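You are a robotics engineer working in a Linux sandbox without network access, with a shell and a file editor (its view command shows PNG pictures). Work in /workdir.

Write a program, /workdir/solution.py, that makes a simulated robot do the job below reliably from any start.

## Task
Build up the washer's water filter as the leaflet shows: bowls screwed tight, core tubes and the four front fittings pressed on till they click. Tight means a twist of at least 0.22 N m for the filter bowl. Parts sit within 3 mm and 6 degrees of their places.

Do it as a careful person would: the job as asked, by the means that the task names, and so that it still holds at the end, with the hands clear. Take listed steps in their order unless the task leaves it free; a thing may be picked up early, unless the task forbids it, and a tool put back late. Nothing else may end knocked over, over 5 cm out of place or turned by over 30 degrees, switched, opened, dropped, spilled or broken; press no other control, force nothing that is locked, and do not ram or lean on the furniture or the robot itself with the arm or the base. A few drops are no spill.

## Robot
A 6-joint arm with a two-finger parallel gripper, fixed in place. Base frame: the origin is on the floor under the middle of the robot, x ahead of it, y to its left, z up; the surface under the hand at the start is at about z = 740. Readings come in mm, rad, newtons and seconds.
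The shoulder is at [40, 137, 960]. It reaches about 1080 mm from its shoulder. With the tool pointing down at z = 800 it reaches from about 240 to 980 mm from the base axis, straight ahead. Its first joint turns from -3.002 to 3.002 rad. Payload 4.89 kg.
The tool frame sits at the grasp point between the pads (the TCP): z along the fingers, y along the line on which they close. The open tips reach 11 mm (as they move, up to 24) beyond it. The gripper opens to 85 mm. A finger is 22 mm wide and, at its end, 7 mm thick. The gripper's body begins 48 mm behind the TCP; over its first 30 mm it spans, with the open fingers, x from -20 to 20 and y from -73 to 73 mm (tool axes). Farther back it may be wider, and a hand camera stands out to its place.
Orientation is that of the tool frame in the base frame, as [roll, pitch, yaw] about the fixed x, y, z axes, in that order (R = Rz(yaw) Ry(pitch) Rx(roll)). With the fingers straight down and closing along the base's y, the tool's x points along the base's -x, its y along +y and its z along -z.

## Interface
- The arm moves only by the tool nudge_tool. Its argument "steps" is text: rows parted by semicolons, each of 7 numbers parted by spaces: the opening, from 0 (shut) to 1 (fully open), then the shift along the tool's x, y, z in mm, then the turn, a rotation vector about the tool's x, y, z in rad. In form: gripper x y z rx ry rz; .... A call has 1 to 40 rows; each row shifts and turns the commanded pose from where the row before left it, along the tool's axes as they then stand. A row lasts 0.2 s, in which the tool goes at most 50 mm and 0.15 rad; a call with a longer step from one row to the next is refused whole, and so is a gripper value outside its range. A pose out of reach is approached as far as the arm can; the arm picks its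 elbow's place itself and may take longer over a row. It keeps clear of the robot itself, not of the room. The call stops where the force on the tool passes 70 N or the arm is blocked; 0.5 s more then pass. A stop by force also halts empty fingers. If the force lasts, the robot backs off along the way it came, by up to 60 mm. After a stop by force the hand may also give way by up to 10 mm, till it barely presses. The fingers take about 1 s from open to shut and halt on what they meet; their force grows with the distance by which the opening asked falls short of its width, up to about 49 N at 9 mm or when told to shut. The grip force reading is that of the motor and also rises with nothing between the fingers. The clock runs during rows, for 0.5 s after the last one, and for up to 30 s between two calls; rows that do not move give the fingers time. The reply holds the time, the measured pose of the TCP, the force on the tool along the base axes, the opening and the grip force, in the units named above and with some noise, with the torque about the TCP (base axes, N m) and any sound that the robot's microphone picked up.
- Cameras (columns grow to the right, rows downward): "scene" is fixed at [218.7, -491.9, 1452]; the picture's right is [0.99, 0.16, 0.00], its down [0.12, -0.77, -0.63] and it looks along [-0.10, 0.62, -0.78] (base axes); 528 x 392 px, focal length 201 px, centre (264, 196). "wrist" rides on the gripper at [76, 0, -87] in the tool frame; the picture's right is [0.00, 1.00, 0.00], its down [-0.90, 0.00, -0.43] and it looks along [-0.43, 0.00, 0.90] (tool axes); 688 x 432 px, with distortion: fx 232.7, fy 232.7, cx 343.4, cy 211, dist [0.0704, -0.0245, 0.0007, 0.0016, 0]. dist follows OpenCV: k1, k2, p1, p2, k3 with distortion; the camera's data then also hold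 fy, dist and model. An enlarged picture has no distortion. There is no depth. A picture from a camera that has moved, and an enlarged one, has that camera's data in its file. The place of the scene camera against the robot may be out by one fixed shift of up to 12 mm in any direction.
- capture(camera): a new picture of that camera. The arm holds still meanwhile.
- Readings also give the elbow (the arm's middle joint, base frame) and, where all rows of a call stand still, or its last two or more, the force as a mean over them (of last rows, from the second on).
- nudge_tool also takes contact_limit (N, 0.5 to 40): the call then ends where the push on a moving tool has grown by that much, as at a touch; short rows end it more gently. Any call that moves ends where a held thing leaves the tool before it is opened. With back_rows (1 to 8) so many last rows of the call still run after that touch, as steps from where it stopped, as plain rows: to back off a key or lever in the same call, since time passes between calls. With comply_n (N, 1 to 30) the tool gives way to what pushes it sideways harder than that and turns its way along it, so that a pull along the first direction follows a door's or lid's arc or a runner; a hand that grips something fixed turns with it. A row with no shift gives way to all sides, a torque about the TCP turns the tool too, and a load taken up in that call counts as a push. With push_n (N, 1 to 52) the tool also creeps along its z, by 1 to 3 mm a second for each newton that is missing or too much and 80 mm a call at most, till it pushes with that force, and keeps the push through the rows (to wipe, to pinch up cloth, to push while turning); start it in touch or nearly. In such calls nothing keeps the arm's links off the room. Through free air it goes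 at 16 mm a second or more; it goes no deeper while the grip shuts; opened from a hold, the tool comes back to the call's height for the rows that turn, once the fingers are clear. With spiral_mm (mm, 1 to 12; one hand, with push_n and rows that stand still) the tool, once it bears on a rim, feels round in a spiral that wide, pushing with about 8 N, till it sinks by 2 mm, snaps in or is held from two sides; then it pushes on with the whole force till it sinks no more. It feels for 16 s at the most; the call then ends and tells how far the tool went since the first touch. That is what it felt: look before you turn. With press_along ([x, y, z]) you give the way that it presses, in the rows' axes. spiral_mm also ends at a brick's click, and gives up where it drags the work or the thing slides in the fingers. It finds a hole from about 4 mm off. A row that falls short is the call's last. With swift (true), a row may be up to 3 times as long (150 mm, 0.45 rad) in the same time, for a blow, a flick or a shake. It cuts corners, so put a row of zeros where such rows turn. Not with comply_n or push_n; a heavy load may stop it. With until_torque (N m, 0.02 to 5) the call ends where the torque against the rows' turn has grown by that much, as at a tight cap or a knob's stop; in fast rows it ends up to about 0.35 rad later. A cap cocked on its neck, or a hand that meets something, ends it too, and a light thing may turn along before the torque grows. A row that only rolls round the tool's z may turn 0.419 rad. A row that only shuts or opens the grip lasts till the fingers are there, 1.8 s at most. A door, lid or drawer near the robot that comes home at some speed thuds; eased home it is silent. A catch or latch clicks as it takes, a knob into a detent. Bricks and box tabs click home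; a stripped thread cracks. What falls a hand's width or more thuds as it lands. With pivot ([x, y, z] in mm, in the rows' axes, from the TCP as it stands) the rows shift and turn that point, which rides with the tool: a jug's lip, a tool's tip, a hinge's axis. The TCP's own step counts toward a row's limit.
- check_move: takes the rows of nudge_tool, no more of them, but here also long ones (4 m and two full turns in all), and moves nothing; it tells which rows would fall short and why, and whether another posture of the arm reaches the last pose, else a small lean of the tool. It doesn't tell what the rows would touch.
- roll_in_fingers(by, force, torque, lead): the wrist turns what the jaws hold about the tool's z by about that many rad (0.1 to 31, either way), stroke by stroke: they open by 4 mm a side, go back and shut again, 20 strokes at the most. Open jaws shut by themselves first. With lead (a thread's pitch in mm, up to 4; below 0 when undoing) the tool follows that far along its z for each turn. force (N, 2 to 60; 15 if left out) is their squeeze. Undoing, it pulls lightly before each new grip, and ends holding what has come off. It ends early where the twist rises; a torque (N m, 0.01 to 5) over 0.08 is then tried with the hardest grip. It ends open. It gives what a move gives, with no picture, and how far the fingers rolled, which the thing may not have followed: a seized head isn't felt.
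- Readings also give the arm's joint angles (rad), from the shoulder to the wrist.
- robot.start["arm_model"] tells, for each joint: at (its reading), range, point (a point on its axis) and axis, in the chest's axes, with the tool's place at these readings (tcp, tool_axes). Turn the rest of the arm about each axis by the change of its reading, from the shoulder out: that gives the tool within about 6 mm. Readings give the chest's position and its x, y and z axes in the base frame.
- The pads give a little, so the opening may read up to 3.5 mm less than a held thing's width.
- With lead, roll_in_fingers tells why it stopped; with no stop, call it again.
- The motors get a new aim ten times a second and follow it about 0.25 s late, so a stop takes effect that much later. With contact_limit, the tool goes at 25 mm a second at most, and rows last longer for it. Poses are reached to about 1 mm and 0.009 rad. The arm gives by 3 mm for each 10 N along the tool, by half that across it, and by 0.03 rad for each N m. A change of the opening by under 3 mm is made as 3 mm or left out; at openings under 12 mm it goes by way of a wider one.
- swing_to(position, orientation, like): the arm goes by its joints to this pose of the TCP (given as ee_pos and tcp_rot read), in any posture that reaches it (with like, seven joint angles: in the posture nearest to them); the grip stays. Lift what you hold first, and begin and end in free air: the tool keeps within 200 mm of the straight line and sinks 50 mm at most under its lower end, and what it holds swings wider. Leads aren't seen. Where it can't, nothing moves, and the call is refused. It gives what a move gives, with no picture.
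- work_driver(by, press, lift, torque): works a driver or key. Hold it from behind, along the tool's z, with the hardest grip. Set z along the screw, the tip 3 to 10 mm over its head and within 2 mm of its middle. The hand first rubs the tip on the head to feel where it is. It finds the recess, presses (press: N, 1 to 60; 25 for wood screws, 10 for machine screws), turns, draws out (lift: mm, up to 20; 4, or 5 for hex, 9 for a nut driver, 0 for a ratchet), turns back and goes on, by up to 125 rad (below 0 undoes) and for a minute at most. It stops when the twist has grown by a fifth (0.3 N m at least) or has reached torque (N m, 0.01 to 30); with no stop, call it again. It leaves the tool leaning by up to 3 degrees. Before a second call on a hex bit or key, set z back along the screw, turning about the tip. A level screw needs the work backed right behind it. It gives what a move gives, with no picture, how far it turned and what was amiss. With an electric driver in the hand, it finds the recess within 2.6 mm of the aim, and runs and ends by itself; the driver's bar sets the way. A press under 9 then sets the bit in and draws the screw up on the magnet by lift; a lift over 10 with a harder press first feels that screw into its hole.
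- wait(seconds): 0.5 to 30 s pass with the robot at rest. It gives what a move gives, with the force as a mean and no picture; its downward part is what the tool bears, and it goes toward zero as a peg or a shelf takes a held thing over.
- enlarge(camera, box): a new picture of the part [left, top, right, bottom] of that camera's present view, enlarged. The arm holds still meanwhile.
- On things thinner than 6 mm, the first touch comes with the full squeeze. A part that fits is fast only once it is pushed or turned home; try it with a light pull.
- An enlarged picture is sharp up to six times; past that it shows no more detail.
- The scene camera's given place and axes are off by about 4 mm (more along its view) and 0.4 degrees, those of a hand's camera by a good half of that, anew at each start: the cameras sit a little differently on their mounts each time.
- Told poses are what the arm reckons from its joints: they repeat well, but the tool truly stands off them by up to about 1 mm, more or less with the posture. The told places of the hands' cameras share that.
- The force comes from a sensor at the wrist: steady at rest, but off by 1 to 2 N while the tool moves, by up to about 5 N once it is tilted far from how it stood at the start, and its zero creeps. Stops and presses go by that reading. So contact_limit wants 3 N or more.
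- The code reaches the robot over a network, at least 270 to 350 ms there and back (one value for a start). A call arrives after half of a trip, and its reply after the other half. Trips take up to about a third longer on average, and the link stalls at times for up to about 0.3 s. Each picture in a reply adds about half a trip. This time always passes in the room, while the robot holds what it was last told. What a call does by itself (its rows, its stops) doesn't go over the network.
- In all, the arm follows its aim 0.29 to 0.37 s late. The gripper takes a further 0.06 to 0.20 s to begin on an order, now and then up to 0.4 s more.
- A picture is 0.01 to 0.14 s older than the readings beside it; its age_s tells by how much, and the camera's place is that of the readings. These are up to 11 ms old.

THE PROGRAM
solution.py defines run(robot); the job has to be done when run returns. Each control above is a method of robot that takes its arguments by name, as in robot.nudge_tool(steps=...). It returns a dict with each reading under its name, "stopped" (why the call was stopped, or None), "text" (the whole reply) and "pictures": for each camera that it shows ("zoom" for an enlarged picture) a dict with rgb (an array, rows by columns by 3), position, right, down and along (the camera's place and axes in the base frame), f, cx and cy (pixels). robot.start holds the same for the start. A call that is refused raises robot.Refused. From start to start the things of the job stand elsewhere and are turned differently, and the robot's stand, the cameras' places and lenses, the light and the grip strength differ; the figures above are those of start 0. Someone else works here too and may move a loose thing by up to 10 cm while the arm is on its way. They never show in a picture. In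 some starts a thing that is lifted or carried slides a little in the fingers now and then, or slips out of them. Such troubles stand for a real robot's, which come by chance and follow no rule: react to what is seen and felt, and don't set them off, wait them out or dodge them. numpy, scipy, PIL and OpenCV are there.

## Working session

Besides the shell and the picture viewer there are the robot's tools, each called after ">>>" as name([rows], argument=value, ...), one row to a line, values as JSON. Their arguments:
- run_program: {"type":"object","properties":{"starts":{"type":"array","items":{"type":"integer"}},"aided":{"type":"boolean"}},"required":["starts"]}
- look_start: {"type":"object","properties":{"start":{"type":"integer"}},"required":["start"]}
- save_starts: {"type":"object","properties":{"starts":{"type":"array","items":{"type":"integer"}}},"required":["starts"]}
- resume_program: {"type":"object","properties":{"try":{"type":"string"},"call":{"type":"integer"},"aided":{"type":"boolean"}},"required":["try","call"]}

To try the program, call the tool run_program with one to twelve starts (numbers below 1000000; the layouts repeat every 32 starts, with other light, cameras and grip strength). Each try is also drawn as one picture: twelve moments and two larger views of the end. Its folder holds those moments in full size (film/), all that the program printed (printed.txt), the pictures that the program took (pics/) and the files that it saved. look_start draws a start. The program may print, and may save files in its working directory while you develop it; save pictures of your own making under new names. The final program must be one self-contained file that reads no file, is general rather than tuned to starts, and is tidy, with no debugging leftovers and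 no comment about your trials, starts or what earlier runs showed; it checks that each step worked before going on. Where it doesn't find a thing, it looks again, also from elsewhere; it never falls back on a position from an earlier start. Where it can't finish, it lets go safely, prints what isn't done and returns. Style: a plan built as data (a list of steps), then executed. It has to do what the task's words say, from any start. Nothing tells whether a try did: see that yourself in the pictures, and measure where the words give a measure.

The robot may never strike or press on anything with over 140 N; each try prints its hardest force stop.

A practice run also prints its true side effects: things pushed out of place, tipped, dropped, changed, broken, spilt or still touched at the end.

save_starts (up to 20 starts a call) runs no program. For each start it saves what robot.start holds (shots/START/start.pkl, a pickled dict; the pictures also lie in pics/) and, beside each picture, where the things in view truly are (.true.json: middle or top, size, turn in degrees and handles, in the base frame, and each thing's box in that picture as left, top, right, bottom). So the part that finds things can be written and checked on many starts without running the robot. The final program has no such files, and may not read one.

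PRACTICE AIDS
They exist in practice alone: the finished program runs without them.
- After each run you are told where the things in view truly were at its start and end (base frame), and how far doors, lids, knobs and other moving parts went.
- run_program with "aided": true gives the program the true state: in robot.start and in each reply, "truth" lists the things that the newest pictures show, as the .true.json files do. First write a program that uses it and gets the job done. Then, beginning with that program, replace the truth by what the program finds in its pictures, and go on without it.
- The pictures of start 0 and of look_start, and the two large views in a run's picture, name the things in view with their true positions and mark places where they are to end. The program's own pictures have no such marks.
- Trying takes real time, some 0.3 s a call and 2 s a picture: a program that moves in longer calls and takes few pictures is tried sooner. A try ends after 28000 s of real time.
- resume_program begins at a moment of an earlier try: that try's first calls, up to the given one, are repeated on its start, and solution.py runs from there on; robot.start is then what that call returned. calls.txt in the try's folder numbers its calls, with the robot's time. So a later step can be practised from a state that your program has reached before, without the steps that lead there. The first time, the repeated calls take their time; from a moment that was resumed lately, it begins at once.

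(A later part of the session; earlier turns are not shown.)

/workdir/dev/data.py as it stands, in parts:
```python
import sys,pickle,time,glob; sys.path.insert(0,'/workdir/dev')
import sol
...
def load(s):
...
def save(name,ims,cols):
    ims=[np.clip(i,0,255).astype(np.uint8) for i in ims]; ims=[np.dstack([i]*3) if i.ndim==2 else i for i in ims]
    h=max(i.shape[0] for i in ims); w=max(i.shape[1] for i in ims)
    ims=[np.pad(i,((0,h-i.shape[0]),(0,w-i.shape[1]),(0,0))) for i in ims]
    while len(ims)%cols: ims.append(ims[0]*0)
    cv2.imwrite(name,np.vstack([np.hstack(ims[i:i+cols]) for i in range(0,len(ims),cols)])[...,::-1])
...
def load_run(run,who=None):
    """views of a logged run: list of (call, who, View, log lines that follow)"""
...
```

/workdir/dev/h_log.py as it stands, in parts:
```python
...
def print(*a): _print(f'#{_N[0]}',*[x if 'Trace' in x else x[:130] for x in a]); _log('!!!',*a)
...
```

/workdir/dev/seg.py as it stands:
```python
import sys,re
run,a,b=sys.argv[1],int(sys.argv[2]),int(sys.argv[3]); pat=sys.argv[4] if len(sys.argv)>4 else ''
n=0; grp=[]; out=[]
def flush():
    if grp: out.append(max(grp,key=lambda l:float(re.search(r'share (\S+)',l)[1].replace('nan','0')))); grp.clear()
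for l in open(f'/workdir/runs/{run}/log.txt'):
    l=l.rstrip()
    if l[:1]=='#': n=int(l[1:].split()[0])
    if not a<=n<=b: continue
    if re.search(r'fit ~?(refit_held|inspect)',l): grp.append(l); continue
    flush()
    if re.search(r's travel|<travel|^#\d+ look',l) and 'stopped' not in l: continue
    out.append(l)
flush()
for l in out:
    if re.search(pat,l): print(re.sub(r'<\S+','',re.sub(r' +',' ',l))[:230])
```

>>> run_program(starts=[3,6,8,9,10,12,14,16,17,18,20,22], aided=true)

```text
start 3: the program ran to its end; ended at 1410 s after 688 calls; force stops 0; side effects: none; picture: runs/031_start3/film.png
truly, at the start (base frame, mm): filter head middle [758.0, 188.0, 763.0], turned -47.0 degrees; seal ring middle [410.0, 410.0, 755.0], turned -45.0 degrees; sediment cartridge middle [686.0, 445.0, 780.0], turned -45.0 degrees; cartridge cap middle [513.0, 513.0, 752.0], turned -45.0 degrees; seal ring middle [470.0, 350.0, 755.0], turned -45.0 degrees; carbon cartridge middle [566.0, 566.0, 780.0], turned -45.0 degrees; cartridge cap middle [573.0, 453.0, 752.0], turned -45.0 degrees; seal ring middle [530.0, 290.0, 755.0], turned -45.0 degrees; resin cartridge middle [626.0, 506.0, 780.0], turned -45.0 degrees; cartridge cap middle [633.0, 392.0, 752.0], turned -45.0 degrees; core tube middle [463.0, 463.0, 784.0], turned -45.0 degrees; filter bowl middle [986.0, 124.0, 793.0], turned -45.0 degrees; core tube middle [523.0, 403.0, 784.0], turned -45.0 degrees; filter bowl middle [1047.0, 64.0, 793.0], turned -45.0 degrees; core tube middle [583.0, 343.0, 784.0], turned -45.0 degrees; filter bowl middle [1107.0, 4.0, 793.0], turned -45.0 degrees
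truly, at the end (base frame, mm): filter head middle [757.0, 189.0, 763.0], turned -47.0 degrees; sediment cartridge middle [719.0, 270.0, 805.0], turned -9.0 degrees; cartridge cap middle [720.0, 270.0, 847.0], turned -39.0 degrees; seal ring middle [719.0, 270.0, 772.0], turned -46.0 degrees; carbon cartridge middle [778.0, 208.0, 805.0], turned -7.0 degrees; cartridge cap middle [777.0, 208.0, 847.0], turned -32.0 degrees; seal ring middle [835.0, 146.0, 772.0], turned -42.0 degrees; resin cartridge middle [835.0, 147.0, 805.0], turned -32.0 degrees; cartridge cap middle [835.0, 146.0, 847.0], turned -25.0 degrees; filter bowl middle [719.0, 270.0, 822.0], turned -11.0 degrees; filter bowl middle [777.0, 208.0, 822.0], turned -8.0 degrees; filter bowl middle [836.0, 146.0, 822.0], turned -4.0 degrees; inlet hose tail middle [657.0, 233.0, 796.0], turned 2.0 degrees; outlet hose tail middle [794.0, 87.0, 796.0], turned 9.0 degrees; pressure gauge middle [702.0, 184.0, 790.0], turned -148.0 degrees; shut-off wheel middle [749.0, 135.0, 789.0], turned -1.0 degrees
#688 the filter is built up

start 6: the program ran to its end; ended at 1511 s after 645 calls; force stops 0; side effects: none; picture: runs/031_start6/film.png
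truly, at the start (base frame, mm): filter head middle [639.0, 284.0, 763.0], turned -131.0 degrees; seal ring middle [339.0, 552.0, 755.0], turned -45.0 degrees; sediment cartridge middle [615.0, 587.0, 780.0], turned -45.0 degrees; cartridge cap middle [442.0, 654.0, 752.0], turned -45.0 degrees; seal ring middle [399.0, 491.0, 755.0], turned -45.0 degrees; carbon cartridge middle [495.0, 707.0, 780.0], turned -45.0 degrees; cartridge cap middle [502.0, 594.0, 752.0], turned -45.0 degrees; seal ring middle [459.0, 431.0, 755.0], turned -45.0 degrees; resin cartridge middle [555.0, 647.0, 780.0], turned -45.0 degrees; cartridge cap middle [562.0, 534.0, 752.0], turned -45.0 degrees; core tube middle [392.0, 604.0, 784.0], turned -45.0 degrees; filter bowl middle [916.0, 265.0, 793.0], turned -45.0 degrees; core tube middle [452.0, 544.0, 784.0], turned -45.0 degrees; filter bowl middle [976.0, 205.0, 793.0], turned -45.0 degrees; core tube middle [513.0, 484.0, 784.0], turned -45.0 degrees; filter bowl middle [1036.0, 145.0, 793.0], turned -45.0 degrees
truly, at the end (base frame, mm): filter head middle [638.0, 284.0, 763.0], turned -132.0 degrees; seal ring middle [603.0, 202.0, 772.0], turned -131.0 degrees; sediment cartridge middle [715.0, 329.0, 805.0], turned -94.0 degrees; cartridge cap middle [603.0, 201.0, 847.0], turned -136.0 degrees; seal ring middle [659.0, 265.0, 772.0], turned -129.0 degrees; carbon cartridge middle [659.0, 265.0, 805.0], turned -166.0 degrees; cartridge cap middle [659.0, 265.0, 847.0], turned -129.0 degrees; resin cartridge middle [603.0, 202.0, 805.0], turned -129.0 degrees; cartridge cap middle [716.0, 329.0, 847.0], turned -122.0 degrees; filter bowl middle [716.0, 329.0, 822.0], turned -108.0 degrees; filter bowl middle [659.0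, 265.0, 822.0], turned -104.0 degrees; filter bowl middle [603.0, 202.0, 822.0], turned -101.0 degrees; inlet hose tail middle [673.0, 387.0, 796.0], turned -85.0 degrees; outlet hose tail middle [540.0, 238.0, 796.0], turned -83.0 degrees; pressure gauge middle [629.0, 338.0, 790.0], turned 94.0 degrees; shut-off wheel middle [584.0, 287.0, 789.0], turned -90.0 degrees
#645 the filter is built up

start 8: the program ran to its end; ended at 1496 s after 677 calls; force stops 0; side effects: none; picture: runs/031_start8/film.png
truly, at the start (base frame, mm): filter head middle [698.0, 311.0, 763.0], turned -154.0 degrees; seal ring middle [374.0, 587.0, 755.0], turned -45.0 degrees; sediment cartridge middle [651.0, 622.0, 780.0], turned -45.0 degrees; cartridge cap middle [477.0, 689.0, 752.0], turned -45.0 degrees; seal ring middle [435.0, 527.0, 755.0], turned -45.0 degrees; carbon cartridge middle [530.0, 742.0, 780.0], turned -45.0 degrees; cartridge cap middle [537.0, 629.0, 752.0], turned -45.0 degrees; seal ring middle [495.0, 467.0, 755.0], turned -45.0 degrees; resin cartridge middle [590.0, 682.0, 780.0], turned -45.0 degrees; cartridge cap middle [598.0, 569.0, 752.0], turned -45.0 degrees; core tube middle [428.0, 640.0, 784.0], turned -45.0 degrees; filter bowl middle [951.0, 301.0, 793.0], turned -45.0 degrees; core tube middle [488.0, 580.0, 784.0], turned -45.0 degrees; filter bowl middle [1011.0, 240.0, 793.0], turned -45.0 degrees; core tube middle [548.0, 520.0, 784.0], turned -45.0 degrees; filter bowl middle [1071.0, 180.0, 793.0], turned -45.0 degrees
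truly, at the end (base frame, mm): filter head middle [699.0, 311.0, 763.0], turned -158.0 degrees; seal ring middle [631.0, 253.0, 772.0], turned -156.0 degrees; sediment cartridge middle [788.0, 317.0, 805.0], turned -120.0 degrees; cartridge cap middle [631.0, 252.0, 847.0], turned -162.0 degrees; carbon cartridge middle [709.0, 284.0, 805.0], turned 168.0 degrees; cartridge cap middle [709.0, 285.0, 847.0], turned -156.0 degrees; resin cartridge middle [631.0, 252.0, 805.0], turned -155.0 degrees; cartridge cap middle [788.0, 317.0, 847.0], turned -149.0 degrees; filter bowl middle [788.0, 317.0, 823.0], turned -122.0 degrees; filter bowl middle [709.0, 285.0, 822.0], turned -127.0 degrees; filter bowl middle [631.0, 252.0, 822.0], turned -127.0 degrees; inlet hose tail middle [775.0, 388.0, 796.0], turned -113.0 degrees; outlet hose tail middle [590.0, 312.0, 796.0], turned -112.0 degrees; pressure gauge middle [714.0, 363.0, 790.0], turned -75.0 degrees; shut-off wheel middle [651.0, 337.0, 789.0], turned -119.0 degrees; filter leaflet middle [903.0, 563.0, 873.0], turned -45.0 degrees
#677 the filter is built up

start 9: the program ran to its end; ended at 2026 s after 999 calls; force stops 0; side effects: none; picture: runs/031_start9/film.png
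truly, at the start (base frame, mm): filter head middle [740.0, 331.0, 763.0], turned -155.0 degrees; seal ring middle [410.0, 552.0, 755.0], turned -45.0 degrees; sediment cartridge middle [686.0, 587.0, 780.0], turned -45.0 degrees; cartridge cap middle [512.0, 654.0, 752.0], turned -45.0 degrees; seal ring middle [470.0, 492.0, 755.0], turned -45.0 degrees; carbon cartridge middle [565.0, 707.0, 780.0], turned -45.0 degrees; cartridge cap middle [573.0, 594.0, 752.0], turned -45.0 degrees; seal ring middle [530.0, 431.0, 755.0], turned -45.0 degrees; resin cartridge middle [626.0, 647.0, 780.0], turned -45.0 degrees; cartridge cap middle [633.0, 534.0, 752.0], turned -45.0 degrees; core tube middle [463.0, 605.0, 784.0], turned -45.0 degrees; filter bowl middle [986.0, 266.0, 793.0], turned -45.0 degrees; core tube middle [523.0, 545.0, 784.0], turned -45.0 degrees; filter bowl middle [1046.0, 205.0, 793.0], turned -45.0 degrees; core tube middle [583.0, 485.0, 784.0], turned -45.0 degrees; filter bowl middle [1107.0, 145.0, 793.0], turned -45.0 degrees
truly, at the end (base frame, mm): filter head middle [740.0, 331.0, 763.0], turned -155.0 degrees; seal ring middle [675.0, 270.0, 772.0], turned -155.0 degrees; sediment cartridge middle [686.0, 587.0, 780.0], turned -45.0 degrees; cartridge cap middle [512.0, 654.0, 752.0], turned -45.0 degrees; seal ring middle [752.0, 305.0, 772.0], turned -155.0 degrees; carbon cartridge middle [565.0, 707.0, 780.0], turned -45.0 degrees; cartridge cap middle [573.0, 594.0, 752.0], turned -45.0 degrees; seal ring middle [829.0, 341.0, 772.0], turned -155.0 degrees; resin cartridge middle [626.0, 647.0, 780.0], turned -45.0 degrees; cartridge cap middle [633.0, 534.0, 752.0], turned -45.0 degrees; core tube middle [596.0, 370.0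, 748.0], turned -26.0 degrees; filter bowl middle [986.0, 266.0, 793.0], turned -45.0 degrees; core tube middle [752.0, 305.0, 810.0], turned -148.0 degrees; filter bowl middle [1046.0, 205.0, 793.0], turned -45.0 degrees; core tube middle [829.0, 341.0, 810.0], turned -142.0 degrees; filter bowl middle [1107.0, 145.0, 793.0], turned -45.0 degrees
#94 seal ring at +0 mm along the head: the seal ring slipped from the fingers
#271 core tube at +85 mm along the head: the core tube slipped from the fingers
#425 core tube at +85 mm along the head: no way to take the core tube
#510 core tube at +85 mm along the head: no way to take the core tube
#662 core tube at +85 mm along the head: no core tube was found
#709 core tube at +85 mm along the head: no way to take the core tube
#862 core tube at +85 mm along the head: no way to take the core tube
#948 core tube at +85 mm along the head: no way to take the core tube
#997 core tube at +85 mm along the head: no way to take the core tube
#999 not done: core tube at +85 mm along the head; sediment cartridge at -85 mm along the head; carbon cartridge at +0 mm along the hea

start 10: the program ran to its end; ended at 1424 s after 603 calls; force stops 0; side effects: wf gauge is still touched; picture: runs/031_start10/film.png
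truly, at the start (base frame, mm): filter head middle [700.0, 304.0, 763.0], turned -143.0 degrees; seal ring middle [410.0, 481.0, 755.0], turned -45.0 degrees; sediment cartridge middle [686.0, 516.0, 780.0], turned -45.0 degrees; cartridge cap middle [513.0, 583.0, 752.0], turned -45.0 degrees; seal ring middle [470.0, 421.0, 755.0], turned -45.0 degrees; carbon cartridge middle [566.0, 636.0, 780.0], turned -45.0 degrees; cartridge cap middle [573.0, 523.0, 752.0], turned -45.0 degrees; seal ring middle [530.0, 361.0, 755.0], turned -45.0 degrees; resin cartridge middle [626.0, 576.0, 780.0], turned -45.0 degrees; cartridge cap middle [633.0, 463.0, 752.0], turned -45.0 degrees; core tube middle [463.0, 534.0, 784.0], turned -45.0 degrees; filter bowl middle [986.0, 194.0, 793.0], turned -45.0 degrees; core tube middle [523.0, 474.0, 784.0], turned -45.0 degrees; filter bowl middle [1047.0, 134.0, 793.0], turned -45.0 degrees; core tube middle [583.0, 414.0, 784.0], turned -45.0 degrees; filter bowl middle [1107.0, 74.0, 793.0], turned -45.0 degrees
truly, at the end (base frame, mm): filter head middle [700.0, 304.0, 763.0], turned -145.0 degrees; filter bowl middle [646.0, 232.0, 822.0], turned -109.0 degrees; inlet hose tail middle [856.0, 42.0, 767.0], turned -45.0 degrees; outlet hose tail middle [1022.0, 10.0, 767.0], turned -45.0 degrees; pressure gauge middle [817.0, -109.0, 757.0], turned 92.0 degrees; shut-off wheel middle [923.0, 110.0, 759.0], turned -45.0 degrees; bowl tray middle [976.0, 63.0, 748.0], turned -45.0 degrees
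#523 pressure gauge at -34 mm along the head: the pressure gauge is not where it was
#582 pressure gauge at -34 mm along the head: the table was not felt
#585 pressure gauge at -34 mm along the head: the table was not felt
#588 pressure gauge at -34 mm along the head: the table was not felt
#591 pressure gauge at -34 mm along the head: the table was not felt
#594 pressure gauge at -34 mm along the head: the table was not felt
#597 pressure gauge at -34 mm along the head: the table was not felt
#600 pressure gauge at -34 mm along the head: the table was not felt
#603 stopped: the table was not felt
#603 not done: pressure gauge at -34 mm along the head; shut-off wheel at +34 mm along the head; inlet hose tail at -100 mm along the h

start 12: the program ran to its end; ended at 1643 s after 750 calls; force stops 0; side effects: none; picture: runs/031_start12/film.png
truly, at the start (base frame, mm): filter head middle [717.0, 176.0, 763.0], turned 4.0 degrees; seal ring middle [410.0, 410.0, 755.0], turned -45.0 degrees; sediment cartridge middle [686.0, 446.0, 780.0], turned -45.0 degrees; cartridge cap middle [512.0, 513.0, 752.0], turned -45.0 degrees; seal ring middle [470.0, 350.0, 755.0], turned -45.0 degrees; carbon cartridge middle [565.0, 566.0, 780.0], turned -45.0 degrees; cartridge cap middle [573.0, 453.0, 752.0], turned -45.0 degrees; seal ring middle [530.0, 290.0, 755.0], turned -45.0 degrees; resin cartridge middle [626.0, 506.0, 780.0], turned -45.0 degrees; cartridge cap middle [633.0, 393.0, 752.0], turned -45.0 degrees; core tube middle [463.0, 463.0, 784.0], turned -45.0 degrees; filter bowl middle [986.0, 124.0, 793.0], turned -45.0 degrees; core tube middle [523.0, 403.0, 784.0], turned -45.0 degrees; filter bowl middle [1046.0, 64.0, 793.0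], turned -45.0 degrees; core tube middle [583.0, 343.0, 784.0], turned -45.0 degrees; filter bowl middle [1107.0, 4.0, 793.0], turned -45.0 degrees
truly, at the end (base frame, mm): filter head middle [715.0, 175.0, 763.0], turned 1.0 degrees; seal ring middle [714.0, 202.0, 772.0], turned 4.0 degrees; sediment cartridge middle [630.0, 201.0, 805.0], turned 39.0 degrees; cartridge cap middle [630.0, 201.0, 847.0], turned 9.0 degrees; carbon cartridge middle [715.0, 202.0, 805.0], turned 43.0 degrees; cartridge cap middle [714.0, 203.0, 847.0], turned 16.0 degrees; seal ring middle [799.0, 204.0, 772.0], turned 5.0 degrees; resin cartridge middle [800.0, 205.0, 805.0], turned 16.0 degrees; cartridge cap middle [799.0, 205.0, 847.0], turned 23.0 degrees; filter bowl middle [629.0, 201.0, 822.0], turned -1.0 degrees; filter bowl middle [714.0, 203.0, 822.0], turned 37.0 degrees; filter bowl middle [799.0, 204.0, 822.0], turned 37.0 degrees; inlet hose tail middle [616.0, 130.0, 796.0], turned 58.0 degrees; outlet hose tail middle [816.0, 134.0, 796.0], turned 57.0 degrees; pressure gauge middle [682.0, 131.0, 790.0], turned -100.0 degrees; shut-off wheel middle [750.0, 132.0, 789.0], turned 52.0 degrees
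#494 filter bowl at +85 mm along the head: the filter bowl is not where it was
#728 outlet hose tail at +100 mm along the head: not home yet
#750 the filter is built up

start 14: the program ran to its end; ended at 1324 s after 614 calls; force stops 0; side effects: none; picture: runs/031_start14/film.png
truly, at the start (base frame, mm): filter head middle [594.0, 365.0, 763.0], turned 43.0 degrees; seal ring middle [304.0, 587.0, 755.0], turned -45.0 degrees; sediment cartridge middle [580.0, 622.0, 780.0], turned -45.0 degrees; cartridge cap middle [407.0, 689.0, 752.0], turned -45.0 degrees; seal ring middle [364.0, 527.0, 755.0], turned -45.0 degrees; carbon cartridge middle [460.0, 742.0, 780.0], turned -45.0 degrees; cartridge cap middle [467.0, 629.0, 752.0], turned -45.0 degrees; seal ring middle [424.0, 467.0, 755.0], turned -45.0 degrees; resin cartridge middle [520.0, 682.0, 780.0], turned -45.0 degrees; cartridge cap middle [527.0, 569.0, 752.0], turned -45.0 degrees; core tube middle [357.0, 640.0, 784.0], turned -45.0 degrees; filter bowl middle [880.0, 301.0, 793.0], turned -45.0 degrees; core tube middle [417.0, 580.0, 784.0], turned -45.0 degrees; filter bowl middle [940.0, 240.0, 793.0], turned -45.0 degrees; core tube middle [477.0, 520.0, 784.0], turned -45.0 degrees; filter bowl middle [1001.0, 180.0, 793.0], turned -45.0 degrees
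truly, at the end (base frame, mm): filter head middle [592.0, 366.0, 763.0], turned 43.0 degrees; seal ring middle [634.0, 444.0, 772.0], turned 43.0 degrees; sediment cartridge middle [511.0, 329.0, 805.0], turned 77.0 degrees; cartridge cap middle [635.0, 444.0, 847.0], turned 33.0 degrees; seal ring middle [572.0, 386.0, 772.0], turned 39.0 degrees; carbon cartridge middle [573.0, 386.0, 805.0], turned 5.0 degrees; cartridge cap middle [573.0, 386.0, 847.0], turned 41.0 degrees; resin cartridge middle [635.0, 444.0, 805.0], turned 41.0 degrees; cartridge cap middle [510.0, 328.0, 847.0], turned 47.0 degrees; filter bowl middle [511.0, 328.0, 822.0], turned 70.0 degrees; filter bowl middle [573.0, 386.0, 822.0], turned 69.0 degrees; filter bowl middle [635.0, 444.0, 822.0], turned 74.0 degrees; inlet hose tail middle [548.0, 266.0, 796.0], turned 87.0 degrees; outlet hose tail middle [694.0, 402.0, 796.0], turned 89.0 degrees; pressure gauge middle [597.0, 311.0, 790.0], turned -102.0 degrees; shut-off wheel middle [646.0, 357.0, 789.0], turned 82.0 degrees
#614 the filter is built up

start 16: the program ran to its end; ended at 1611 s after 755 calls; force stops 0; side effects: none; picture: runs/031_start16/film.png
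truly, at the start (base frame, mm): filter head middle [733.0, 177.0, 763.0], turned 34.0 degrees; seal ring middle [374.0, 445.0, 755.0], turned -45.0 degrees; sediment cartridge middle [651.0, 481.0, 780.0], turned -45.0 degrees; cartridge cap middle [477.0, 548.0, 752.0], turned -45.0 degrees; seal ring middle [435.0, 385.0, 755.0], turned -45.0 degrees; carbon cartridge middle [530.0, 601.0, 780.0], turned -45.0 degrees; cartridge cap middle [537.0, 488.0, 752.0], turned -45.0 degrees; seal ring middle [495.0, 325.0, 755.0], turned -45.0 degrees; resin cartridge middle [590.0, 541.0, 780.0], turned -45.0 degrees; cartridge cap middle [598.0, 428.0, 752.0], turned -45.0 degrees; core tube middle [428.0, 498.0, 784.0], turned -45.0 degrees; filter bowl middle [951.0, 159.0, 793.0], turned -45.0 degrees; core tube middle [488.0, 438.0, 784.0], turned -45.0 degrees; filter bowl middle [1011.0, 99.0, 793.0], turned -45.0 degrees; core tube middle [548.0, 378.0, 784.0], turned -45.0 degrees; filter bowl middle [1071.0, 39.0, 793.0], turned -45.0 degrees
truly, at the end (base frame, mm): filter head middle [732.0, 176.0, 763.0], turned 33.0 degrees; seal ring middle [787.0, 246.0, 772.0], turned 29.0 degrees; sediment cartridge middle [646.0, 153.0, 805.0], turned 68.0 degrees; cartridge cap middle [788.0, 246.0, 847.0], turned 37.0 degrees; carbon cartridge middle [717.0, 200.0, 805.0], turned 76.0 degrees; cartridge cap middle [646.0, 153.0, 847.0], turned 44.0 degrees; resin cartridge middle [789.0, 246.0, 805.0], turned 44.0 degrees; cartridge cap middle [717.0, 199.0, 847.0], turned 51.0 degrees; filter bowl middle [646.0, 153.0, 822.0], turned 64.0 degrees; filter bowl middle [717.0, 200.0, 822.0], turned 68.0 degrees; filter bowl middle [788.0, 246.0, 822.0], turned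 65.0 degrees; inlet hose tail middle [672.0, 86.0, 796.0], turned 87.0 degrees; outlet hose tail middle [839.0, 195.0, 796.0], turned 88.0 degrees; pressure gauge middle [727.0, 122.0, 790.0], turned 1.0 degrees; shut-off wheel middle [784.0, 159.0, 789.0], turned 82.0 degrees; filter leaflet middle [903.0, 422.0, 873.0], turned -45.0 degrees
#479 filter bowl at +85 mm along the head: the filter bowl is not where it was
#732 outlet hose tail at +100 mm along the head: not home yet
#755 the filter is built up

start 17: the program ran to its end; ended at 1483 s after 678 calls; force stops 0; side effects: none; picture: runs/031_start17/film.png
truly, at the start (base frame, mm): filter head middle [698.0, 286.0, 763.0], turned -156.0 degrees; seal ring middle [374.0, 516.0, 755.0], turned -45.0 degrees; sediment cartridge middle [651.0, 552.0, 780.0], turned -45.0 degrees; cartridge cap middle [477.0, 619.0, 752.0], turned -45.0 degrees; seal ring middle [435.0, 456.0, 755.0], turned -45.0 degrees; carbon cartridge middle [530.0, 672.0, 780.0], turned -45.0 degrees; cartridge cap middle [537.0, 559.0, 752.0], turned -45.0 degrees; seal ring middle [495.0, 396.0, 755.0], turned -45.0 degrees; resin cartridge middle [590.0, 612.0, 780.0], turned -45.0 degrees; cartridge cap middle [598.0, 499.0, 752.0], turned -45.0 degrees; core tube middle [428.0, 569.0, 784.0], turned -45.0 degrees; filter bowl middle [951.0, 230.0, 793.0], turned -45.0 degrees; core tube middle [488.0, 509.0, 784.0], turned -45.0 degrees; filter bowl middle [1011.0, 170.0, 793.0], turned -45.0 degrees; core tube middle [548.0, 449.0, 784.0], turned -45.0 degrees; filter bowl middle [1071.0, 110.0, 793.0], turned -45.0 degrees
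truly, at the end (base frame, mm): filter head middle [704.0, 283.0, 763.0], turned -165.0 degrees; seal ring middle [629.0, 234.0, 772.0], turned -166.0 degrees; sediment cartridge middle [793.0, 277.0, 805.0], turned -129.0 degrees; cartridge cap middle [629.0, 234.0, 847.0], turned -166.0 degrees; carbon cartridge middle [711.0, 256.0, 805.0], turned -130.0 degrees; cartridge cap middle [711.0, 256.0, 847.0], turned -159.0 degrees; resin cartridge middle [629.0, 234.0, 805.0], turned -161.0 degrees; cartridge cap middle [793.0, 277.0, 847.0], turned -152.0 degrees; filter bowl middle [793.0, 277.0, 822.0], turned -140.0 degrees; filter bowl middle [711.0, 256.0, 822.0], turned -131.0 degrees; filter bowl middle [629.0, 234.0, 822.0], turned -132.0 degrees; inlet hose tail middle [790.0, 349.0, 796.0], turned -116.0 degrees; outlet hose tail middle [596.0, 299.0, 796.0], turned -116.0 degrees; pressure gauge middle [726.0, 333.0, 790.0], turned -64.0 degrees; shut-off wheel middle [660.0, 316.0, 789.0], turned -121.0 degrees; filter leaflet middle [903.0, 493.0, 873.0], turned -45.0 degrees
#678 the filter is built up

start 18: the program ran to its end; ended at 1687 s after 782 calls; force stops 0; side effects: none; picture: runs/031_start18/film.png
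truly, at the start (base frame, mm): filter head middle [628.0, 359.0, 763.0], turned -148.0 degrees; seal ring middle [339.0, 622.0, 755.0], turned -45.0 degrees; sediment cartridge middle [615.0, 658.0, 780.0], turned -45.0 degrees; cartridge cap middle [442.0, 725.0, 752.0], turned -45.0 degrees; seal ring middle [399.0, 562.0, 755.0], turned -45.0 degrees; carbon cartridge middle [495.0, 778.0, 780.0], turned -45.0 degrees; cartridge cap middle [502.0, 665.0, 752.0], turned -45.0 degrees; seal ring middle [459.0, 502.0, 755.0], turned -45.0 degrees; resin cartridge middle [555.0, 718.0, 780.0], turned -45.0 degrees; cartridge cap middle [562.0, 605.0, 752.0], turned -45.0 degrees; core tube middle [392.0, 675.0, 784.0], turned -45.0 degrees; filter bowl middle [916.0, 336.0, 793.0], turned -45.0 degrees; core tube middle [452.0, 615.0, 784.0], turned -45.0 degrees; filter bowl middle [976.0, 276.0, 793.0], turned -45.0 degrees; core tube middle [513.0, 555.0, 784.0], turned -45.0 degrees; filter bowl middle [1036.0, 216.0, 793.0], turned -45.0 degrees
truly, at the end (base frame, mm): filter head middle [625.0, 361.0, 763.0], turned -146.0 degrees; seal ring middle [570.0, 289.0, 772.0], turned -138.0 degrees; sediment cartridge middle [711.0, 386.0, 805.0], turned -111.0 degrees; cartridge cap middle [571.0, 290.0, 847.0], turned -134.0 degrees; carbon cartridge middle [641.0, 337.0, 805.0], turned 177.0 degrees; cartridge cap middle [641.0, 337.0, 847.0], turned -147.0 degrees; resin cartridge middle [571.0, 290.0, 805.0], turned -148.0 degrees; cartridge cap middle [711.0, 385.0, 847.0], turned -141.0 degrees; filter bowl middle [711.0, 385.0, 822.0], turned -121.0 degrees; filter bowl middle [641.0, 337.0, 822.0], turned -115.0 degrees; filter bowl middle [570.0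, 290.0, 822.0], turned -118.0 degrees; inlet hose tail middle [683.0, 452.0, 796.0], turned -104.0 degrees; outlet hose tail middle [518.0, 340.0, 796.0], turned -102.0 degrees; pressure gauge middle [629.0, 415.0, 790.0], turned -64.0 degrees; shut-off wheel middle [573.0, 377.0, 789.0], turned -109.0 degrees; filter leaflet middle [867.0, 599.0, 873.0], turned -45.0 degrees
#391 cartridge cap at +85 mm along the head: the cartridge cap is not where it was
#600 pressure gauge at -34 mm along the head: the pressure gauge slipped from the fingers
#782 the filter is built up

start 20: the program ran to its end; ended at 1386 s after 668 calls; force stops 0; side effects: none; picture: runs/031_start20/film.png
truly, at the start (base frame, mm): filter head middle [588.0, 329.0, 763.0], turned -31.0 degrees; seal ring middle [268.0, 552.0, 755.0], turned -45.0 degrees; sediment cartridge middle [544.0, 587.0, 780.0], turned -45.0 degrees; cartridge cap middle [371.0, 654.0, 752.0], turned -45.0 degrees; seal ring middle [329.0, 491.0, 755.0], turned -45.0 degrees; carbon cartridge middle [424.0, 707.0, 780.0], turned -45.0 degrees; cartridge cap middle [431.0, 594.0, 752.0], turned -45.0 degrees; seal ring middle [389.0, 431.0, 755.0], turned -45.0 degrees; resin cartridge middle [484.0, 647.0, 780.0], turned -45.0 degrees; cartridge cap middle [491.0, 534.0, 752.0], turned -45.0 degrees; core tube middle [321.0, 604.0, 784.0], turned -45.0 degrees; filter bowl middle [845.0, 265.0, 793.0], turned -45.0 degrees; core tube middle [382.0, 544.0, 784.0], turned -45.0 degrees; filter bowl middle [905.0, 205.0, 793.0], turned -45.0 degrees; core tube middle [442.0, 484.0, 784.0], turned -45.0 degrees; filter bowl middle [965.0, 145.0, 793.0], turned -45.0 degrees
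truly, at the end (base frame, mm): filter head middle [586.0, 328.0, 763.0], turned -31.0 degrees; seal ring middle [672.0, 308.0, 772.0], turned -30.0 degrees; sediment cartridge middle [527.0, 396.0, 805.0], turned 4.0 degrees; cartridge cap middle [673.0, 307.0, 847.0], turned -41.0 degrees; carbon cartridge middle [600.0, 352.0, 805.0], turned -73.0 degrees; cartridge cap middle [600.0, 351.0, 847.0], turned -34.0 degrees; resin cartridge middle [673.0, 308.0, 805.0], turned -33.0 degrees; cartridge cap middle [528.0, 396.0, 847.0], turned -26.0 degrees; filter bowl middle [527.0, 396.0, 822.0], turned -3.0 degrees; filter bowl middle [600.0, 352.0, 822.0], turned 3.0 degrees; filter bowl middle [673.0, 308.0, 822.0], turned 3.0 degrees; inlet hose tail middle [478.0, 343.0, 796.0], turned 14.0 degrees; outlet hose tail middle [649.0, 239.0, 796.0], turned 15.0 degrees; pressure gauge middle [534.0, 309.0, 790.0], turned -175.0 degrees; shut-off wheel middle [592.0, 273.0, 789.0], turned 10.0 degrees; filter leaflet middle [797.0, 528.0, 873.0], turned -45.0 degrees
#592 inlet hose tail at -100 mm along the head: not home yet
#646 outlet hose tail at +100 mm along the head: not home yet
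#668 the filter is built up

start 22: the program ran to its end; ended at 1455 s after 685 calls; force stops 0; side effects: none; picture: runs/031_start22/film.png
truly, at the start (base frame, mm): filter head middle [732.0, 339.0, 763.0], turned -43.0 degrees; seal ring middle [374.0, 516.0, 755.0], turned -45.0 degrees; sediment cartridge middle [650.0, 552.0, 780.0], turned -45.0 degrees; cartridge cap middle [477.0, 619.0, 752.0], turned -45.0 degrees; seal ring middle [434.0, 456.0, 755.0], turned -45.0 degrees; carbon cartridge middle [530.0, 672.0, 780.0], turned -45.0 degrees; cartridge cap middle [537.0, 559.0, 752.0], turned -45.0 degrees; seal ring middle [495.0, 396.0, 755.0], turned -45.0 degrees; resin cartridge middle [590.0, 612.0, 780.0], turned -45.0 degrees; cartridge cap middle [597.0, 499.0, 752.0], turned -45.0 degrees; core tube middle [427.0, 569.0, 784.0], turned -45.0 degrees; filter bowl middle [951.0, 230.0, 793.0], turned -45.0 degrees; core tube middle [488.0, 509.0, 784.0], turned -45.0 degrees; filter bowl middle [1011.0, 170.0, 793.0], turned -45.0 degrees; core tube middle [548.0, 449.0, 784.0], turned -45.0 degrees; filter bowl middle [1071.0, 110.0, 793.0], turned -45.0 degrees
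truly, at the end (base frame, mm): filter head middle [731.0, 338.0, 763.0], turned -44.0 degrees; seal ring middle [812.0, 299.0, 772.0], turned -43.0 degrees; sediment cartridge middle [690.0, 417.0, 805.0], turned -8.0 degrees; cartridge cap middle [811.0, 299.0, 847.0], turned -45.0 degrees; carbon cartridge middle [751.0, 359.0, 805.0], turned -9.0 degrees; cartridge cap middle [750.0, 358.0, 847.0], turned -38.0 degrees; resin cartridge middle [811.0, 299.0, 805.0], turned -39.0 degrees; cartridge cap middle [689.0, 417.0, 847.0], turned -32.0 degrees; filter bowl middle [689.0, 417.0, 822.0], turned -13.0 degrees; filter bowl middle [751.0, 358.0, 822.0], turned -7.0 degrees; filter bowl middle [812.0, 299.0, 822.0], turned -8.0 degrees; inlet hose tail middle [629.0, 377.0, 796.0], turned 2.0 degrees; outlet hose tail middle [773.0, 238.0, 796.0], turned 5.0 degrees; pressure gauge middle [677.0, 331.0, 790.0], turned 33.0 degrees; shut-off wheel middle [726.0, 283.0, 789.0], turned 0.0 degrees; filter leaflet middle [903.0, 493.0, 873.0], turned -45.0 degrees
#614 inlet hose tail at -100 mm along the head: not home yet
#685 the filter is built up
```

```bash
cd /workdir; python dev/seg.py 031_start10 515 590 | cut -c1-200; echo; python dev/seg.py 031_start12 715 750 | cut -c1-200
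```

```text
#515 1240s roll [646.0, 231.7, 865.4] F [-0.8, 0.3, -1.1] o 74.0 fingers rolled: 1.414 | strokes: 3 | stopped: the twist at the wrist rose to the torque asked for
#516 1242s fasten [645.7, 231.6, 904.4] F [0.0, -0.4, -0.9] o 74.0
 head [699.49 302.87] 214.77 [] [0.94]
 head [699.49 302.87] 214.78 [] [0.94]
 fit ~inspect filter bowl [645.65 231.42 774.54] moved [0.01 0.03 0.54] lean 0.0 share 0.74 col 0.38 true-est [ 0.35 0.58 -0.54] tilt 0
 done True true-est [0.36 0.61 0. ] tilt 0
===== pressure gauge at -34 mm along the head call 519
 fit refit_loose pressure gauge [960.3 -70.47 745. ] moved [ 0.52 0.09 -0. ] lean 0.0 share 0.52 col 0.96
#522 1253s hover [961.5, -70.8, 808.7] F [0.3, -0.6, -0.2] o 58.8
 fit refit_loose pressure gauge [962.44 -70.63 745. ] moved [ 2.15 -0.16 0. ] lean 0.0 share 0.26 col 0.24
!!! pressure gauge at -34 mm along the head: the pressure gauge is not where it was
#524 1255s make_safe [961.6, -70.5, 829.5] F [-0.2, -0.1, -0.5] o 58.8
 head [699.37 302.72] 214.75 [] [0.92]
 head [699.37 302.72] 214.76 [] [0.93]
 head [699.44 303.02] 214.78 [] [0.91]
 head [699.44 303.01] 214.78 [] [0.91]
 fit ~inspect pressure gauge [702.68 357.62 790.34] moved [0.01 0. 0.84] lean 0.0 share 0.26 col 0.00
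 head [699.41 302.76] 214.78 [] [0.94]
 head [699.41 302.76] 214.78 [] [0.94]
 fit ~inspect pressure gauge [702.65 357.35 790.31] moved [ 0. -0. 0.81] lean 0.0 share 0.24 col 0.00
 head [699.22 302.77] 214.77 [] [0.9]
 head [699.22 302.77] 214.77 [] [0.9]
 fit ~inspect pressure gauge [702.46 357.36 783.17] moved [ 0. -0.01 1.67] lean 0.0 share 0.28 col 0.00
 found 4 of 4 [('shut-off', 922.0, 109.0, 745.0), ('outlet h', 1021.0, 9.0, 746.0), ('inlet ho', 854.0, 41.0, 746.0), ('pressure', 992.0, -57.0, 738.0)]
 fit refit_loose pressure gauge [993. -53.74 740. ] moved [ 0.78 3.08 -0. ] lean 0.0 share 0.47 col 0.69
#573 1340s hover [989.5, -53.5, 806.5] F [-0.6, -0.1, -0.6] o 58.8
 fit refit_loose pressure gauge [993.91 -53.75 740. ] moved [ 0.9 -0.01 0. ] lean 0.0 share 0.57 col 0.75
#575 1342s close_on [990.4, -53.0, 806.9] F [-0.3, 0.2, -0.5] o 58.8
#576 1345s lower [989.9, -53.1, 780.3] F [0.1, 0.2, -0.3] o 58.8
 fit refit_loose pressure gauge [994.2 -54.16 740. ] moved [ 0.29 -0.4 -0. ] lean 0.0 share 0.50 col 0.81
#578 1347s close_on [989.8, -53.1, 780.4] F [0.2, 0.3, -0.5] o 58.8
#579 1349s grip [989.8, -53.2, 780.6] F [0.2, 0.5, 0.1] o 40.8
#580 1351s take [989.7, -53.1, 805.4] F [0.0, 0.6, -1.7] o 40.8
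#582 1359s lower [842.7, -128.3, 775.6] F [-0.3, 0.4, -1.1] o 40.8
!!! pressure gauge at -34 mm along the head: the table was not felt
#583 1361s make_safe [842.3, -128.2, 795.8] F [-0.1, -0.1, -1.8] o 40.8
#585 1368s lower [837.2, -125.7, 775.6] F [-0.6, 0.1, -0.3] o 40.8
!!! pressure gauge at -34 mm along the head: the table was not felt
#586 1370s make_safe [837.3, -125.8, 795.8] F [0.1, 0.4, -1.2] o 40.8
#588 1378s lower [832.5, -123.3, 775.8] F [-0.3, 0.8, -0.3] o 40.8
!!! pressure gauge at -34 mm along the head: the table was not felt
#589 1380s make_safe [832.2, -123.1, 795.9] F [-0.5, 0.2, -1.8] o 40.8

#715 1586s press [815.7, 133.7, 802.2] F [-2.9, -2.2, 31.6] o 22.8
#716 1587s press [815.7, 133.6, 802.2] F [-1.9, -0.8, 35.3] o 22.8
#717 1589s press [815.7, 133.7, 802.0] F [-4.7, -2.5, 39.0] o 22.8
#718 1590s press [815.7, 133.6, 800.9] F [-0.3, -1.0, 38.5] o 22.8
#719 1591s press [815.7, 133.5, 798.6] F [0.1, -0.4, 38.9] o 22.8
#720 1593s press [815.8, 133.8, 796.7] F [-2.2, -2.1, 38.7] o 22.8
#721 1594s press [815.3, 133.8, 796.2] F [-1.7, -0.4, 42.5] o 22.8
#722 1596s press [815.4, 133.9, 796.2] F [-3.6, -2.2, 44.5] o 22.8
#723 1597s press [815.2, 133.7, 795.9] F [-3.8, -0.5, 48.2] o 22.8
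#724 1600s grip [815.3, 133.8, 796.2] F [-0.4, -0.9, 1.3] o 31.2
#725 1602s fasten [812.1, 134.1, 821.7] F [-0.6, -1.9, 0.8] o 31.2
 head [714.71 175.19] 0.89 [] [0.81]
 head [714.7 175.2] 0.89 [] [0.81]
 fit ~inspect outlet hose tail [815.3 133.74 775.45] moved [-0.06 -0.01 1.95] lean 0.0 share 0.78 col 0.66
!!! outlet hose tail at +100 mm along the head: not home yet
#731 1613s lower [816.1, 133.9, 843.7] F [-0.5, -2.0, 1.5] o 0.0 stopped in row 10: TOUCH
#732 1614s press [816.3, 133.9, 843.6] F [-0.9, -1.8, 5.4] o 0.0
#733 1616s press [816.1, 134.2, 843.6] F [-0.4, -2.4, 8.8] o 0.0
#734 1617s press [816.4, 133.8, 843.6] F [-1.1, -0.8, 12.4] o 0.0
#735 1619s press [816.5, 134.3, 843.5] F [-1.2, -2.4, 15.8] o 0.0
#736 1620s press [816.5, 134.0, 843.5] F [-1.0, -1.4, 19.7] o 0.0
#737 1622s press [816.7, 134.1, 843.5] F [-3.0, -2.6, 23.6] o 0.0
#738 1623s press [816.7, 133.9, 843.5] F [-3.0, -1.0, 27.4] o 0.0
#739 1624s press [816.4, 134.0, 843.4] F [-1.8, -1.6, 31.2] o 0.0
#740 1626s press [816.4, 134.0, 843.4] F [-1.9, -1.8, 34.6] o 0.0
#741 1627s press [816.6, 134.1, 843.3] F [-2.4, -1.7, 38.3] o 0.0
#742 1628s press [816.9, 134.1, 843.2] F [-2.6, -1.8, 40.1] o 0.0
#743 1630s press [816.0, 134.0, 842.6] F [-4.1, -1.6, 45.1] o 0.0 heard: snap
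#744 1632s press_from_above [814.0, 134.3, 849.8] F [0.0, -1.8, 0.6] o 0.0
 head [714.88 174.88] 0.89 [] [0.83]
 head [714.87 174.88] 0.89 [] [0.83]
 fit ~inspect outlet hose tail [815.54 133.43 774.48] moved [ 0.01 -0.01 0.98] lean 0.0 share 0.79 col 0.66
 done True
#748 1637s make_safe [816.1, 134.5, 887.8] F [-0.3, -1.6, 1.4] o 0.0
!!! the filter is built up
```

```bash
cd /workdir && grep -n -E "^#(8[5-9]|9[0-6]|26[0-9]|27[0-3]) " runs/031_start9/log.txt | cut -c1-260; echo; grep -E "^#(59[0-9]|60[0-2]) " runs/031_start18/log.txt | cut -c1-260; grep -h "found" runs/031_start*/log.txt | cut -c1-22 | sort | uniq -c
```

```text
113:#85 173s travel<hover<take [453.1, 510.3, 870.8] F [-0.7, 0.3, -0.2] o 18.0 
114:#86 177s hover<take<fetch [453.4, 510.0, 789.1] F [-0.5, 0.3, 0.5] o 18.0 
115:#87 look hover
117:#88 179s close_on<take<fetch [453.4, 510.0, 789.3] F [-0.5, 0.6, 0.5] o 18.0 
118:#89 181s lower<close_on<take [453.3, 510.3, 775.0] F [-0.5, 0.2, 0.2] o 18.0 
119:#90 look close_on
121:#91 183s close_on<take<fetch [454.1, 510.2, 776.1] F [-0.2, 0.1, 0.0] o 18.0 
122:#92 185s grip<clasp<close_on [454.2, 509.4, 776.1] F [-0.6, 0.6, 0.2] o 8.5 
123:#93 186s take<fetch<advance [453.7, 509.2, 801.1] F [-0.5, 0.1, -0.4] o 8.5 
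124:#94 188s travel<bring<advance [453.9, 509.7, 884.4] F [-0.2, 0.3, -0.1] o 0.0 stopped in row 3: the held thing left the tool; the commanded pose is now the measured one
126:#95 190s make_safe<recover<carry_out [453.8, 509.5, 904.4] F [-0.4, 0.6, -0.5] o 0.0 
127:#96 193s travel<stand_off<recover [740.7, 330.7, 999.7] F [-1.1, 0.4, -0.5] o 84.8 
386:#260 look inspect
392:#261 495s travel<hover<take [462.4, 606.3, 902.3] F [0.1, 0.5, 0.3] o 33.1 
393:#262 look hover
395:#263 498s hover<take<fetch [462.5, 606.3, 858.4] F [-0.4, 0.8, 0.9] o 33.1 
396:#264 look hover
398:#265 500s close_on<take<fetch [462.5, 606.3, 858.6] F [-0.4, 0.9, 1.0] o 33.1 
399:#266 504s lower<close_on<take [462.6, 606.7, 812.0] F [-0.2, 0.3, 0.4] o 33.1 
400:#267 look close_on
402:#268 506s close_on<take<fetch [462.1, 605.1, 812.3] F [-0.3, 0.5, 0.1] o 33.1 
403:#269 508s grip<clasp<close_on [462.2, 605.1, 812.3] F [-0.4, 0.5, 0.5] o 14.8 
404:#270 510s take<fetch<advance [462.0, 604.7, 837.0] F [0.0, 0.7, -0.3] o 14.8 
405:#271 514s travel<bring<advance [605.8, 379.6, 960.0] F [-0.8, 1.0, 0.3] o 0.0 heard: thud | stopped in row 14: the held thing left the tool; the commanded pose is now the measured one
407:#272 516s make_safe<recover<carry_out [605.6, 379.7, 980.1] F [-0.3, 0.5, 0.0] o 0.0 
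408:#273 518s travel<stand_off<recover [741.3, 330.9, 1000.2] F [-0.9, 1.2, 0.0] o 85.1 

#590 1354s travel<hover<take [880.0, 65.9, 853.0] F [-0.6, 0.0, 0.4] o 59.6 
#591 look hover
#592 1357s hover<take<fetch [879.7, 65.9, 808.8] F [-0.4, -0.1, 0.4] o 59.6 
#593 look hover
#594 1359s close_on<take<fetch [879.7, 65.9, 809.0] F [-0.7, 0.1, 0.4] o 59.6 
#595 1362s lower<close_on<take [880.2, 65.7, 782.2] F [-0.2, 0.1, 0.3] o 59.6 
#596 look close_on
#597 1364s close_on<take<fetch [878.9, 65.4, 783.6] F [-0.4, 0.0, 0.2] o 59.6 
#598 1366s grip<clasp<close_on [878.9, 65.4, 783.7] F [0.0, 0.3, 0.1] o 40.7 
#599 1368s take<fetch<advance [878.9, 65.1, 808.5] F [-0.6, 0.2, -1.2] o 40.7 
#600 1371s travel<bring<advance [767.4, 221.2, 948.9] F [-0.4, -0.2, 0.5] o 0.0 heard: thud | stopped in row 9: the held thing left the tool; the commanded pose is now the measured one
#601 1372s make_safe<recover<carry_out [767.6, 221.0, 969.1] F [-0.6, 0.0, -0.4] o 0.0 
#602 1375s travel<stand_off<recover [625.4, 360.3, 1000.2] F [0.0, -0.5, -0.2] o 85.1 
     12      found 13 of 14 [(
      6      found 14 of 14 [(
      1      found 18 of 18 [(
     12      found 19 of 19 [(
      2      found 4 of 4 [('s
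      2      found 5 of 5 [('s
      1      found 8 of 8 [('c
      1 !!! core tube at +85 m
```

```bash
cd /workdir && cat > /tmp/v.py <<'E'
import sys; sys.path.insert(0,'/workdir/dev')
from data import *
run=sys.argv[1]; ns=[int(x) for x in sys.argv[2].split(',')]; sc=float(sys.argv[3]) if len(sys.argv)>3 else .5
R=load_run(run,lambda n,w,r:n in ns)
ims=[cv2.putText(cv2.resize(np.ascontiguousarray(v.raw),None,fx=sc,fy=sc,interpolation=cv2.INTER_AREA),str(n),(5,20),0,.6,(255,0,0),2) for n,w,v,r in R]
save('/tmp/v.png',ims,int(sys.argv[4]) if len(sys.argv)>4 else 3); print([i.shape for i in ims][:1])
E
cp /tmp/v.py dev/v.py; grep -E "^#(52[0-4]|57[0-8]) " runs/031_start10/log.txt | cut -c1-120; python dev/v.py 031_start10 521,523,572,574,577 0.6
```

```text
#520 1250s travel<hover<take [960.5, -70.3, 852.7] F [0.3, -0.5, -0.2] o 58.8 
#521 look hover
#522 1253s hover<take<fetch [961.5, -70.8, 808.7] F [0.3, -0.6, -0.2] o 58.8 
#523 look hover
#524 1255s make_safe<recover<carry_out [961.6, -70.5, 829.5] F [-0.2, -0.1, -0.5] o 58.8 
#570 look survey
#571 1337s travel<hover<take [987.7, -56.7, 850.9] F [-0.6, 0.3, -0.7] o 58.8 
#572 look hover
#573 1340s hover<take<fetch [989.5, -53.5, 806.5] F [-0.6, -0.1, -0.6] o 58.8 
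#574 look hover
#575 1342s close_on<take<fetch [990.4, -53.0, 806.9] F [-0.3, 0.2, -0.5] o 58.8 
#576 1345s lower<close_on<take [989.9, -53.1, 780.3] F [0.1, 0.2, -0.3] o 58.8 
#577 look close_on
#578 1347s close_on<take<fetch [989.8, -53.1, 780.4] F [0.2, 0.3, -0.5] o 58.8 
[(260, 413, 3)]
```

View /tmp/v.png

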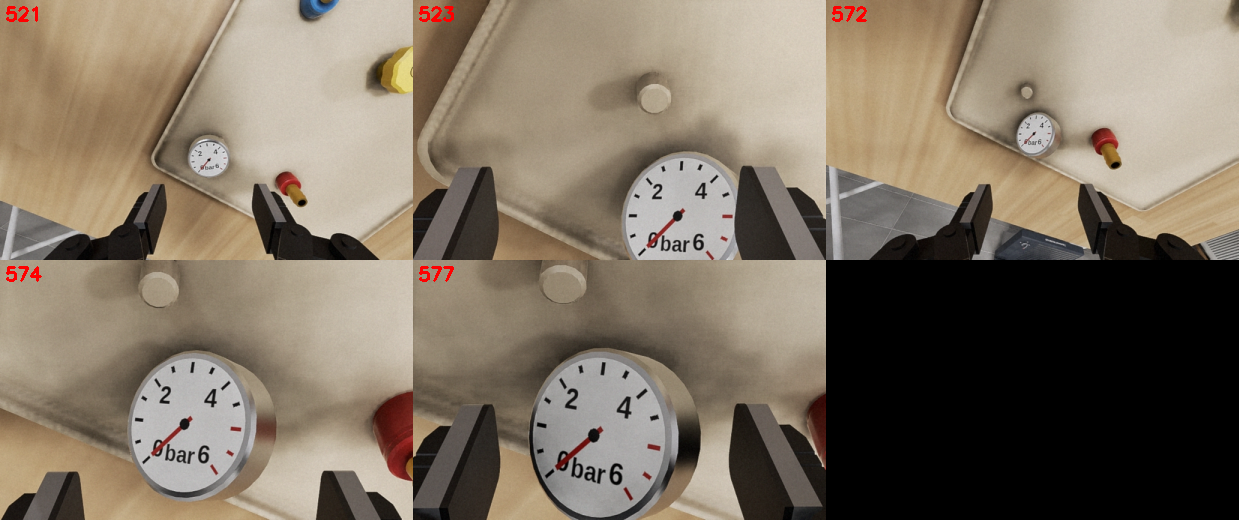

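```bash
cd /workdir && cat dev/h_survey.py; python - <<'E'
import pickle
S,D,T=pickle.load(open('/workdir/runs/022_start0/data.pkl','rb'))
seen=set()
for t in T:
    if t['name'] not in seen: seen.add(t['name']); print({k:v for k,v in t.items() if k!='box'})
E
grep -h -B1 "grip<clasp" runs/031_start*/log.txt | grep -c close_on; grep -h "s lower<put_down" runs/031_start*/log.txt | wc -l; ls runs/031_start9 runs/031_start9/pics | head -20; du -sh runs; df -h /workdir | tail -1
```

```text
import pickle
def run(robot):
    D=[]; T=[]
    class R:
        start=robot.start
        def __getattr__(s,k): return getattr(robot,k)
        def enlarge(s,**k):
            r=robot.enlarge(**k); D.append((tag[0],{k:v for k,v in arm.reading.items() if k!='truth'},r['pictures']['zoom'])); T.extend(r.get('truth',[])); return r
    tag=['spot']
    arm=Arm(R())
    def go(p,R):
        p=np.array(p,float); arm.move((p,R)); 
        if arm.reading['stopped'] or np.linalg.norm(arm.tcp-p)>1.5: print('off',p.round(),arm.tcp,arm.reading['stopped'])
    go(SHOULDER*[1,1,0]+650*heading(.4)+1050*UP,tool_axes(.4))
    pose,score=spot_head(arm.look()); print(pose,score)
    c=np.array([*pose[:2],0]); b=bearing(c); V=[]; tag[0]='cal'
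    corners=on_head(pose,[(x,y,PLATE) for x in(-145,145) for y in (-78,78)])
    for dx,dy,z,yaw in [(0,0,950,-2.1),(0,0,865,-1.05),(0,-100,950,0),(-60,100,950,0),(60,0,950,0),(0,0,865,1.05),(0,0,950,2.1)]:
        go(c+turn(b*UP)@[dx,dy,z],tool_axes(b+yaw)); V.append(arm.look(corners))
    x,sup=align(V,MountModel(arm.camera),[*pose,0,0,0,0,0,0],[10,10,.1,4,4,4,.008,.008,.008],(10,8,6,4,3,2,1,.7,.7))
    print(x.round(3),sup.round(2)); tag[0]='survey'
    az=np.arctan2(c[1],c[0]-60)
    for rho,tilt,way in ((570,0,1),(830,.2,-1)):
        for a in az+way*np.array([.6,.3,0,-.3,-.6]):
            go(SHOULDER*[1,1,0]+rho*heading(a)+990*UP,tool_axes(a,tilt))
            r=arm.robot.enlarge(camera='wrist',box=[84,0,604,326])
    pickle.dump((robot.start,D,T),open('data.pkl','wb'))
{'name': 'filter head', 'centre': [626.0, 263.0, 763.0], 'size': [274.0, 139.0, 46.0], 'yaw': 34.0, 'tilt': 0, 'foot_top_z': [740.0, 786.0]}
{'name': 'seal ring', 'centre': [339.0, 481.0, 755.0], 'size': [56.0, 56.0, 4.0], 'yaw': -45.0, 'tilt': 0, 'foot_top_z': [753.0, 757.0]}
{'name': 'sediment cartridge', 'centre': [615.0, 516.0, 780.0], 'size': [34.0, 34.0, 70.0], 'yaw': -45.0, 'tilt': 0, 'foot_top_z': [745.0, 815.0]}
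{'name': 'cartridge cap', 'centre': [442.0, 583.0, 752.0], 'size': [33.0, 33.0, 14.0], 'yaw': -45.0, 'tilt': 0, 'foot_top_z': [745.0, 758.0]}
{'name': 'carbon cartridge', 'centre': [495.0, 636.0, 780.0], 'size': [34.0, 34.0, 70.0], 'yaw': -45.0, 'tilt': 0, 'foot_top_z': [745.0, 815.0]}
{'name': 'resin cartridge', 'centre': [555.0, 576.0, 780.0], 'size': [34.0, 34.0, 70.0], 'yaw': -45.0, 'tilt': 0, 'foot_top_z': [745.0, 815.0]}
{'name': 'core tube', 'centre': [392.0, 534.0, 784.0], 'size': [15.0, 15.0, 79.0], 'yaw': -45.0, 'tilt': 0, 'foot_top_z': [745.0, 824.0]}
{'name': 'filter bowl', 'centre': [916.0, 194.0, 793.0], 'size': [56.0, 56.0, 97.0], 'yaw': -45.0, 'tilt': 0, 'foot_top_z': [745.0, 842.0]}
500
44
runs/031_start9:
calls.txt
film
film.png
log.txt
pics
printed.txt
solution.py
states.pkl
views.pkl

runs/031_start9/pics:
000_scene.json
000_scene.png
000_wrist.json
000_wrist.png
002_zoom.json
002_zoom.png
005_zoom.json
005_zoom.png
3.5G	runs
/dev/vda        252G  5.3G   76G   7% /
```

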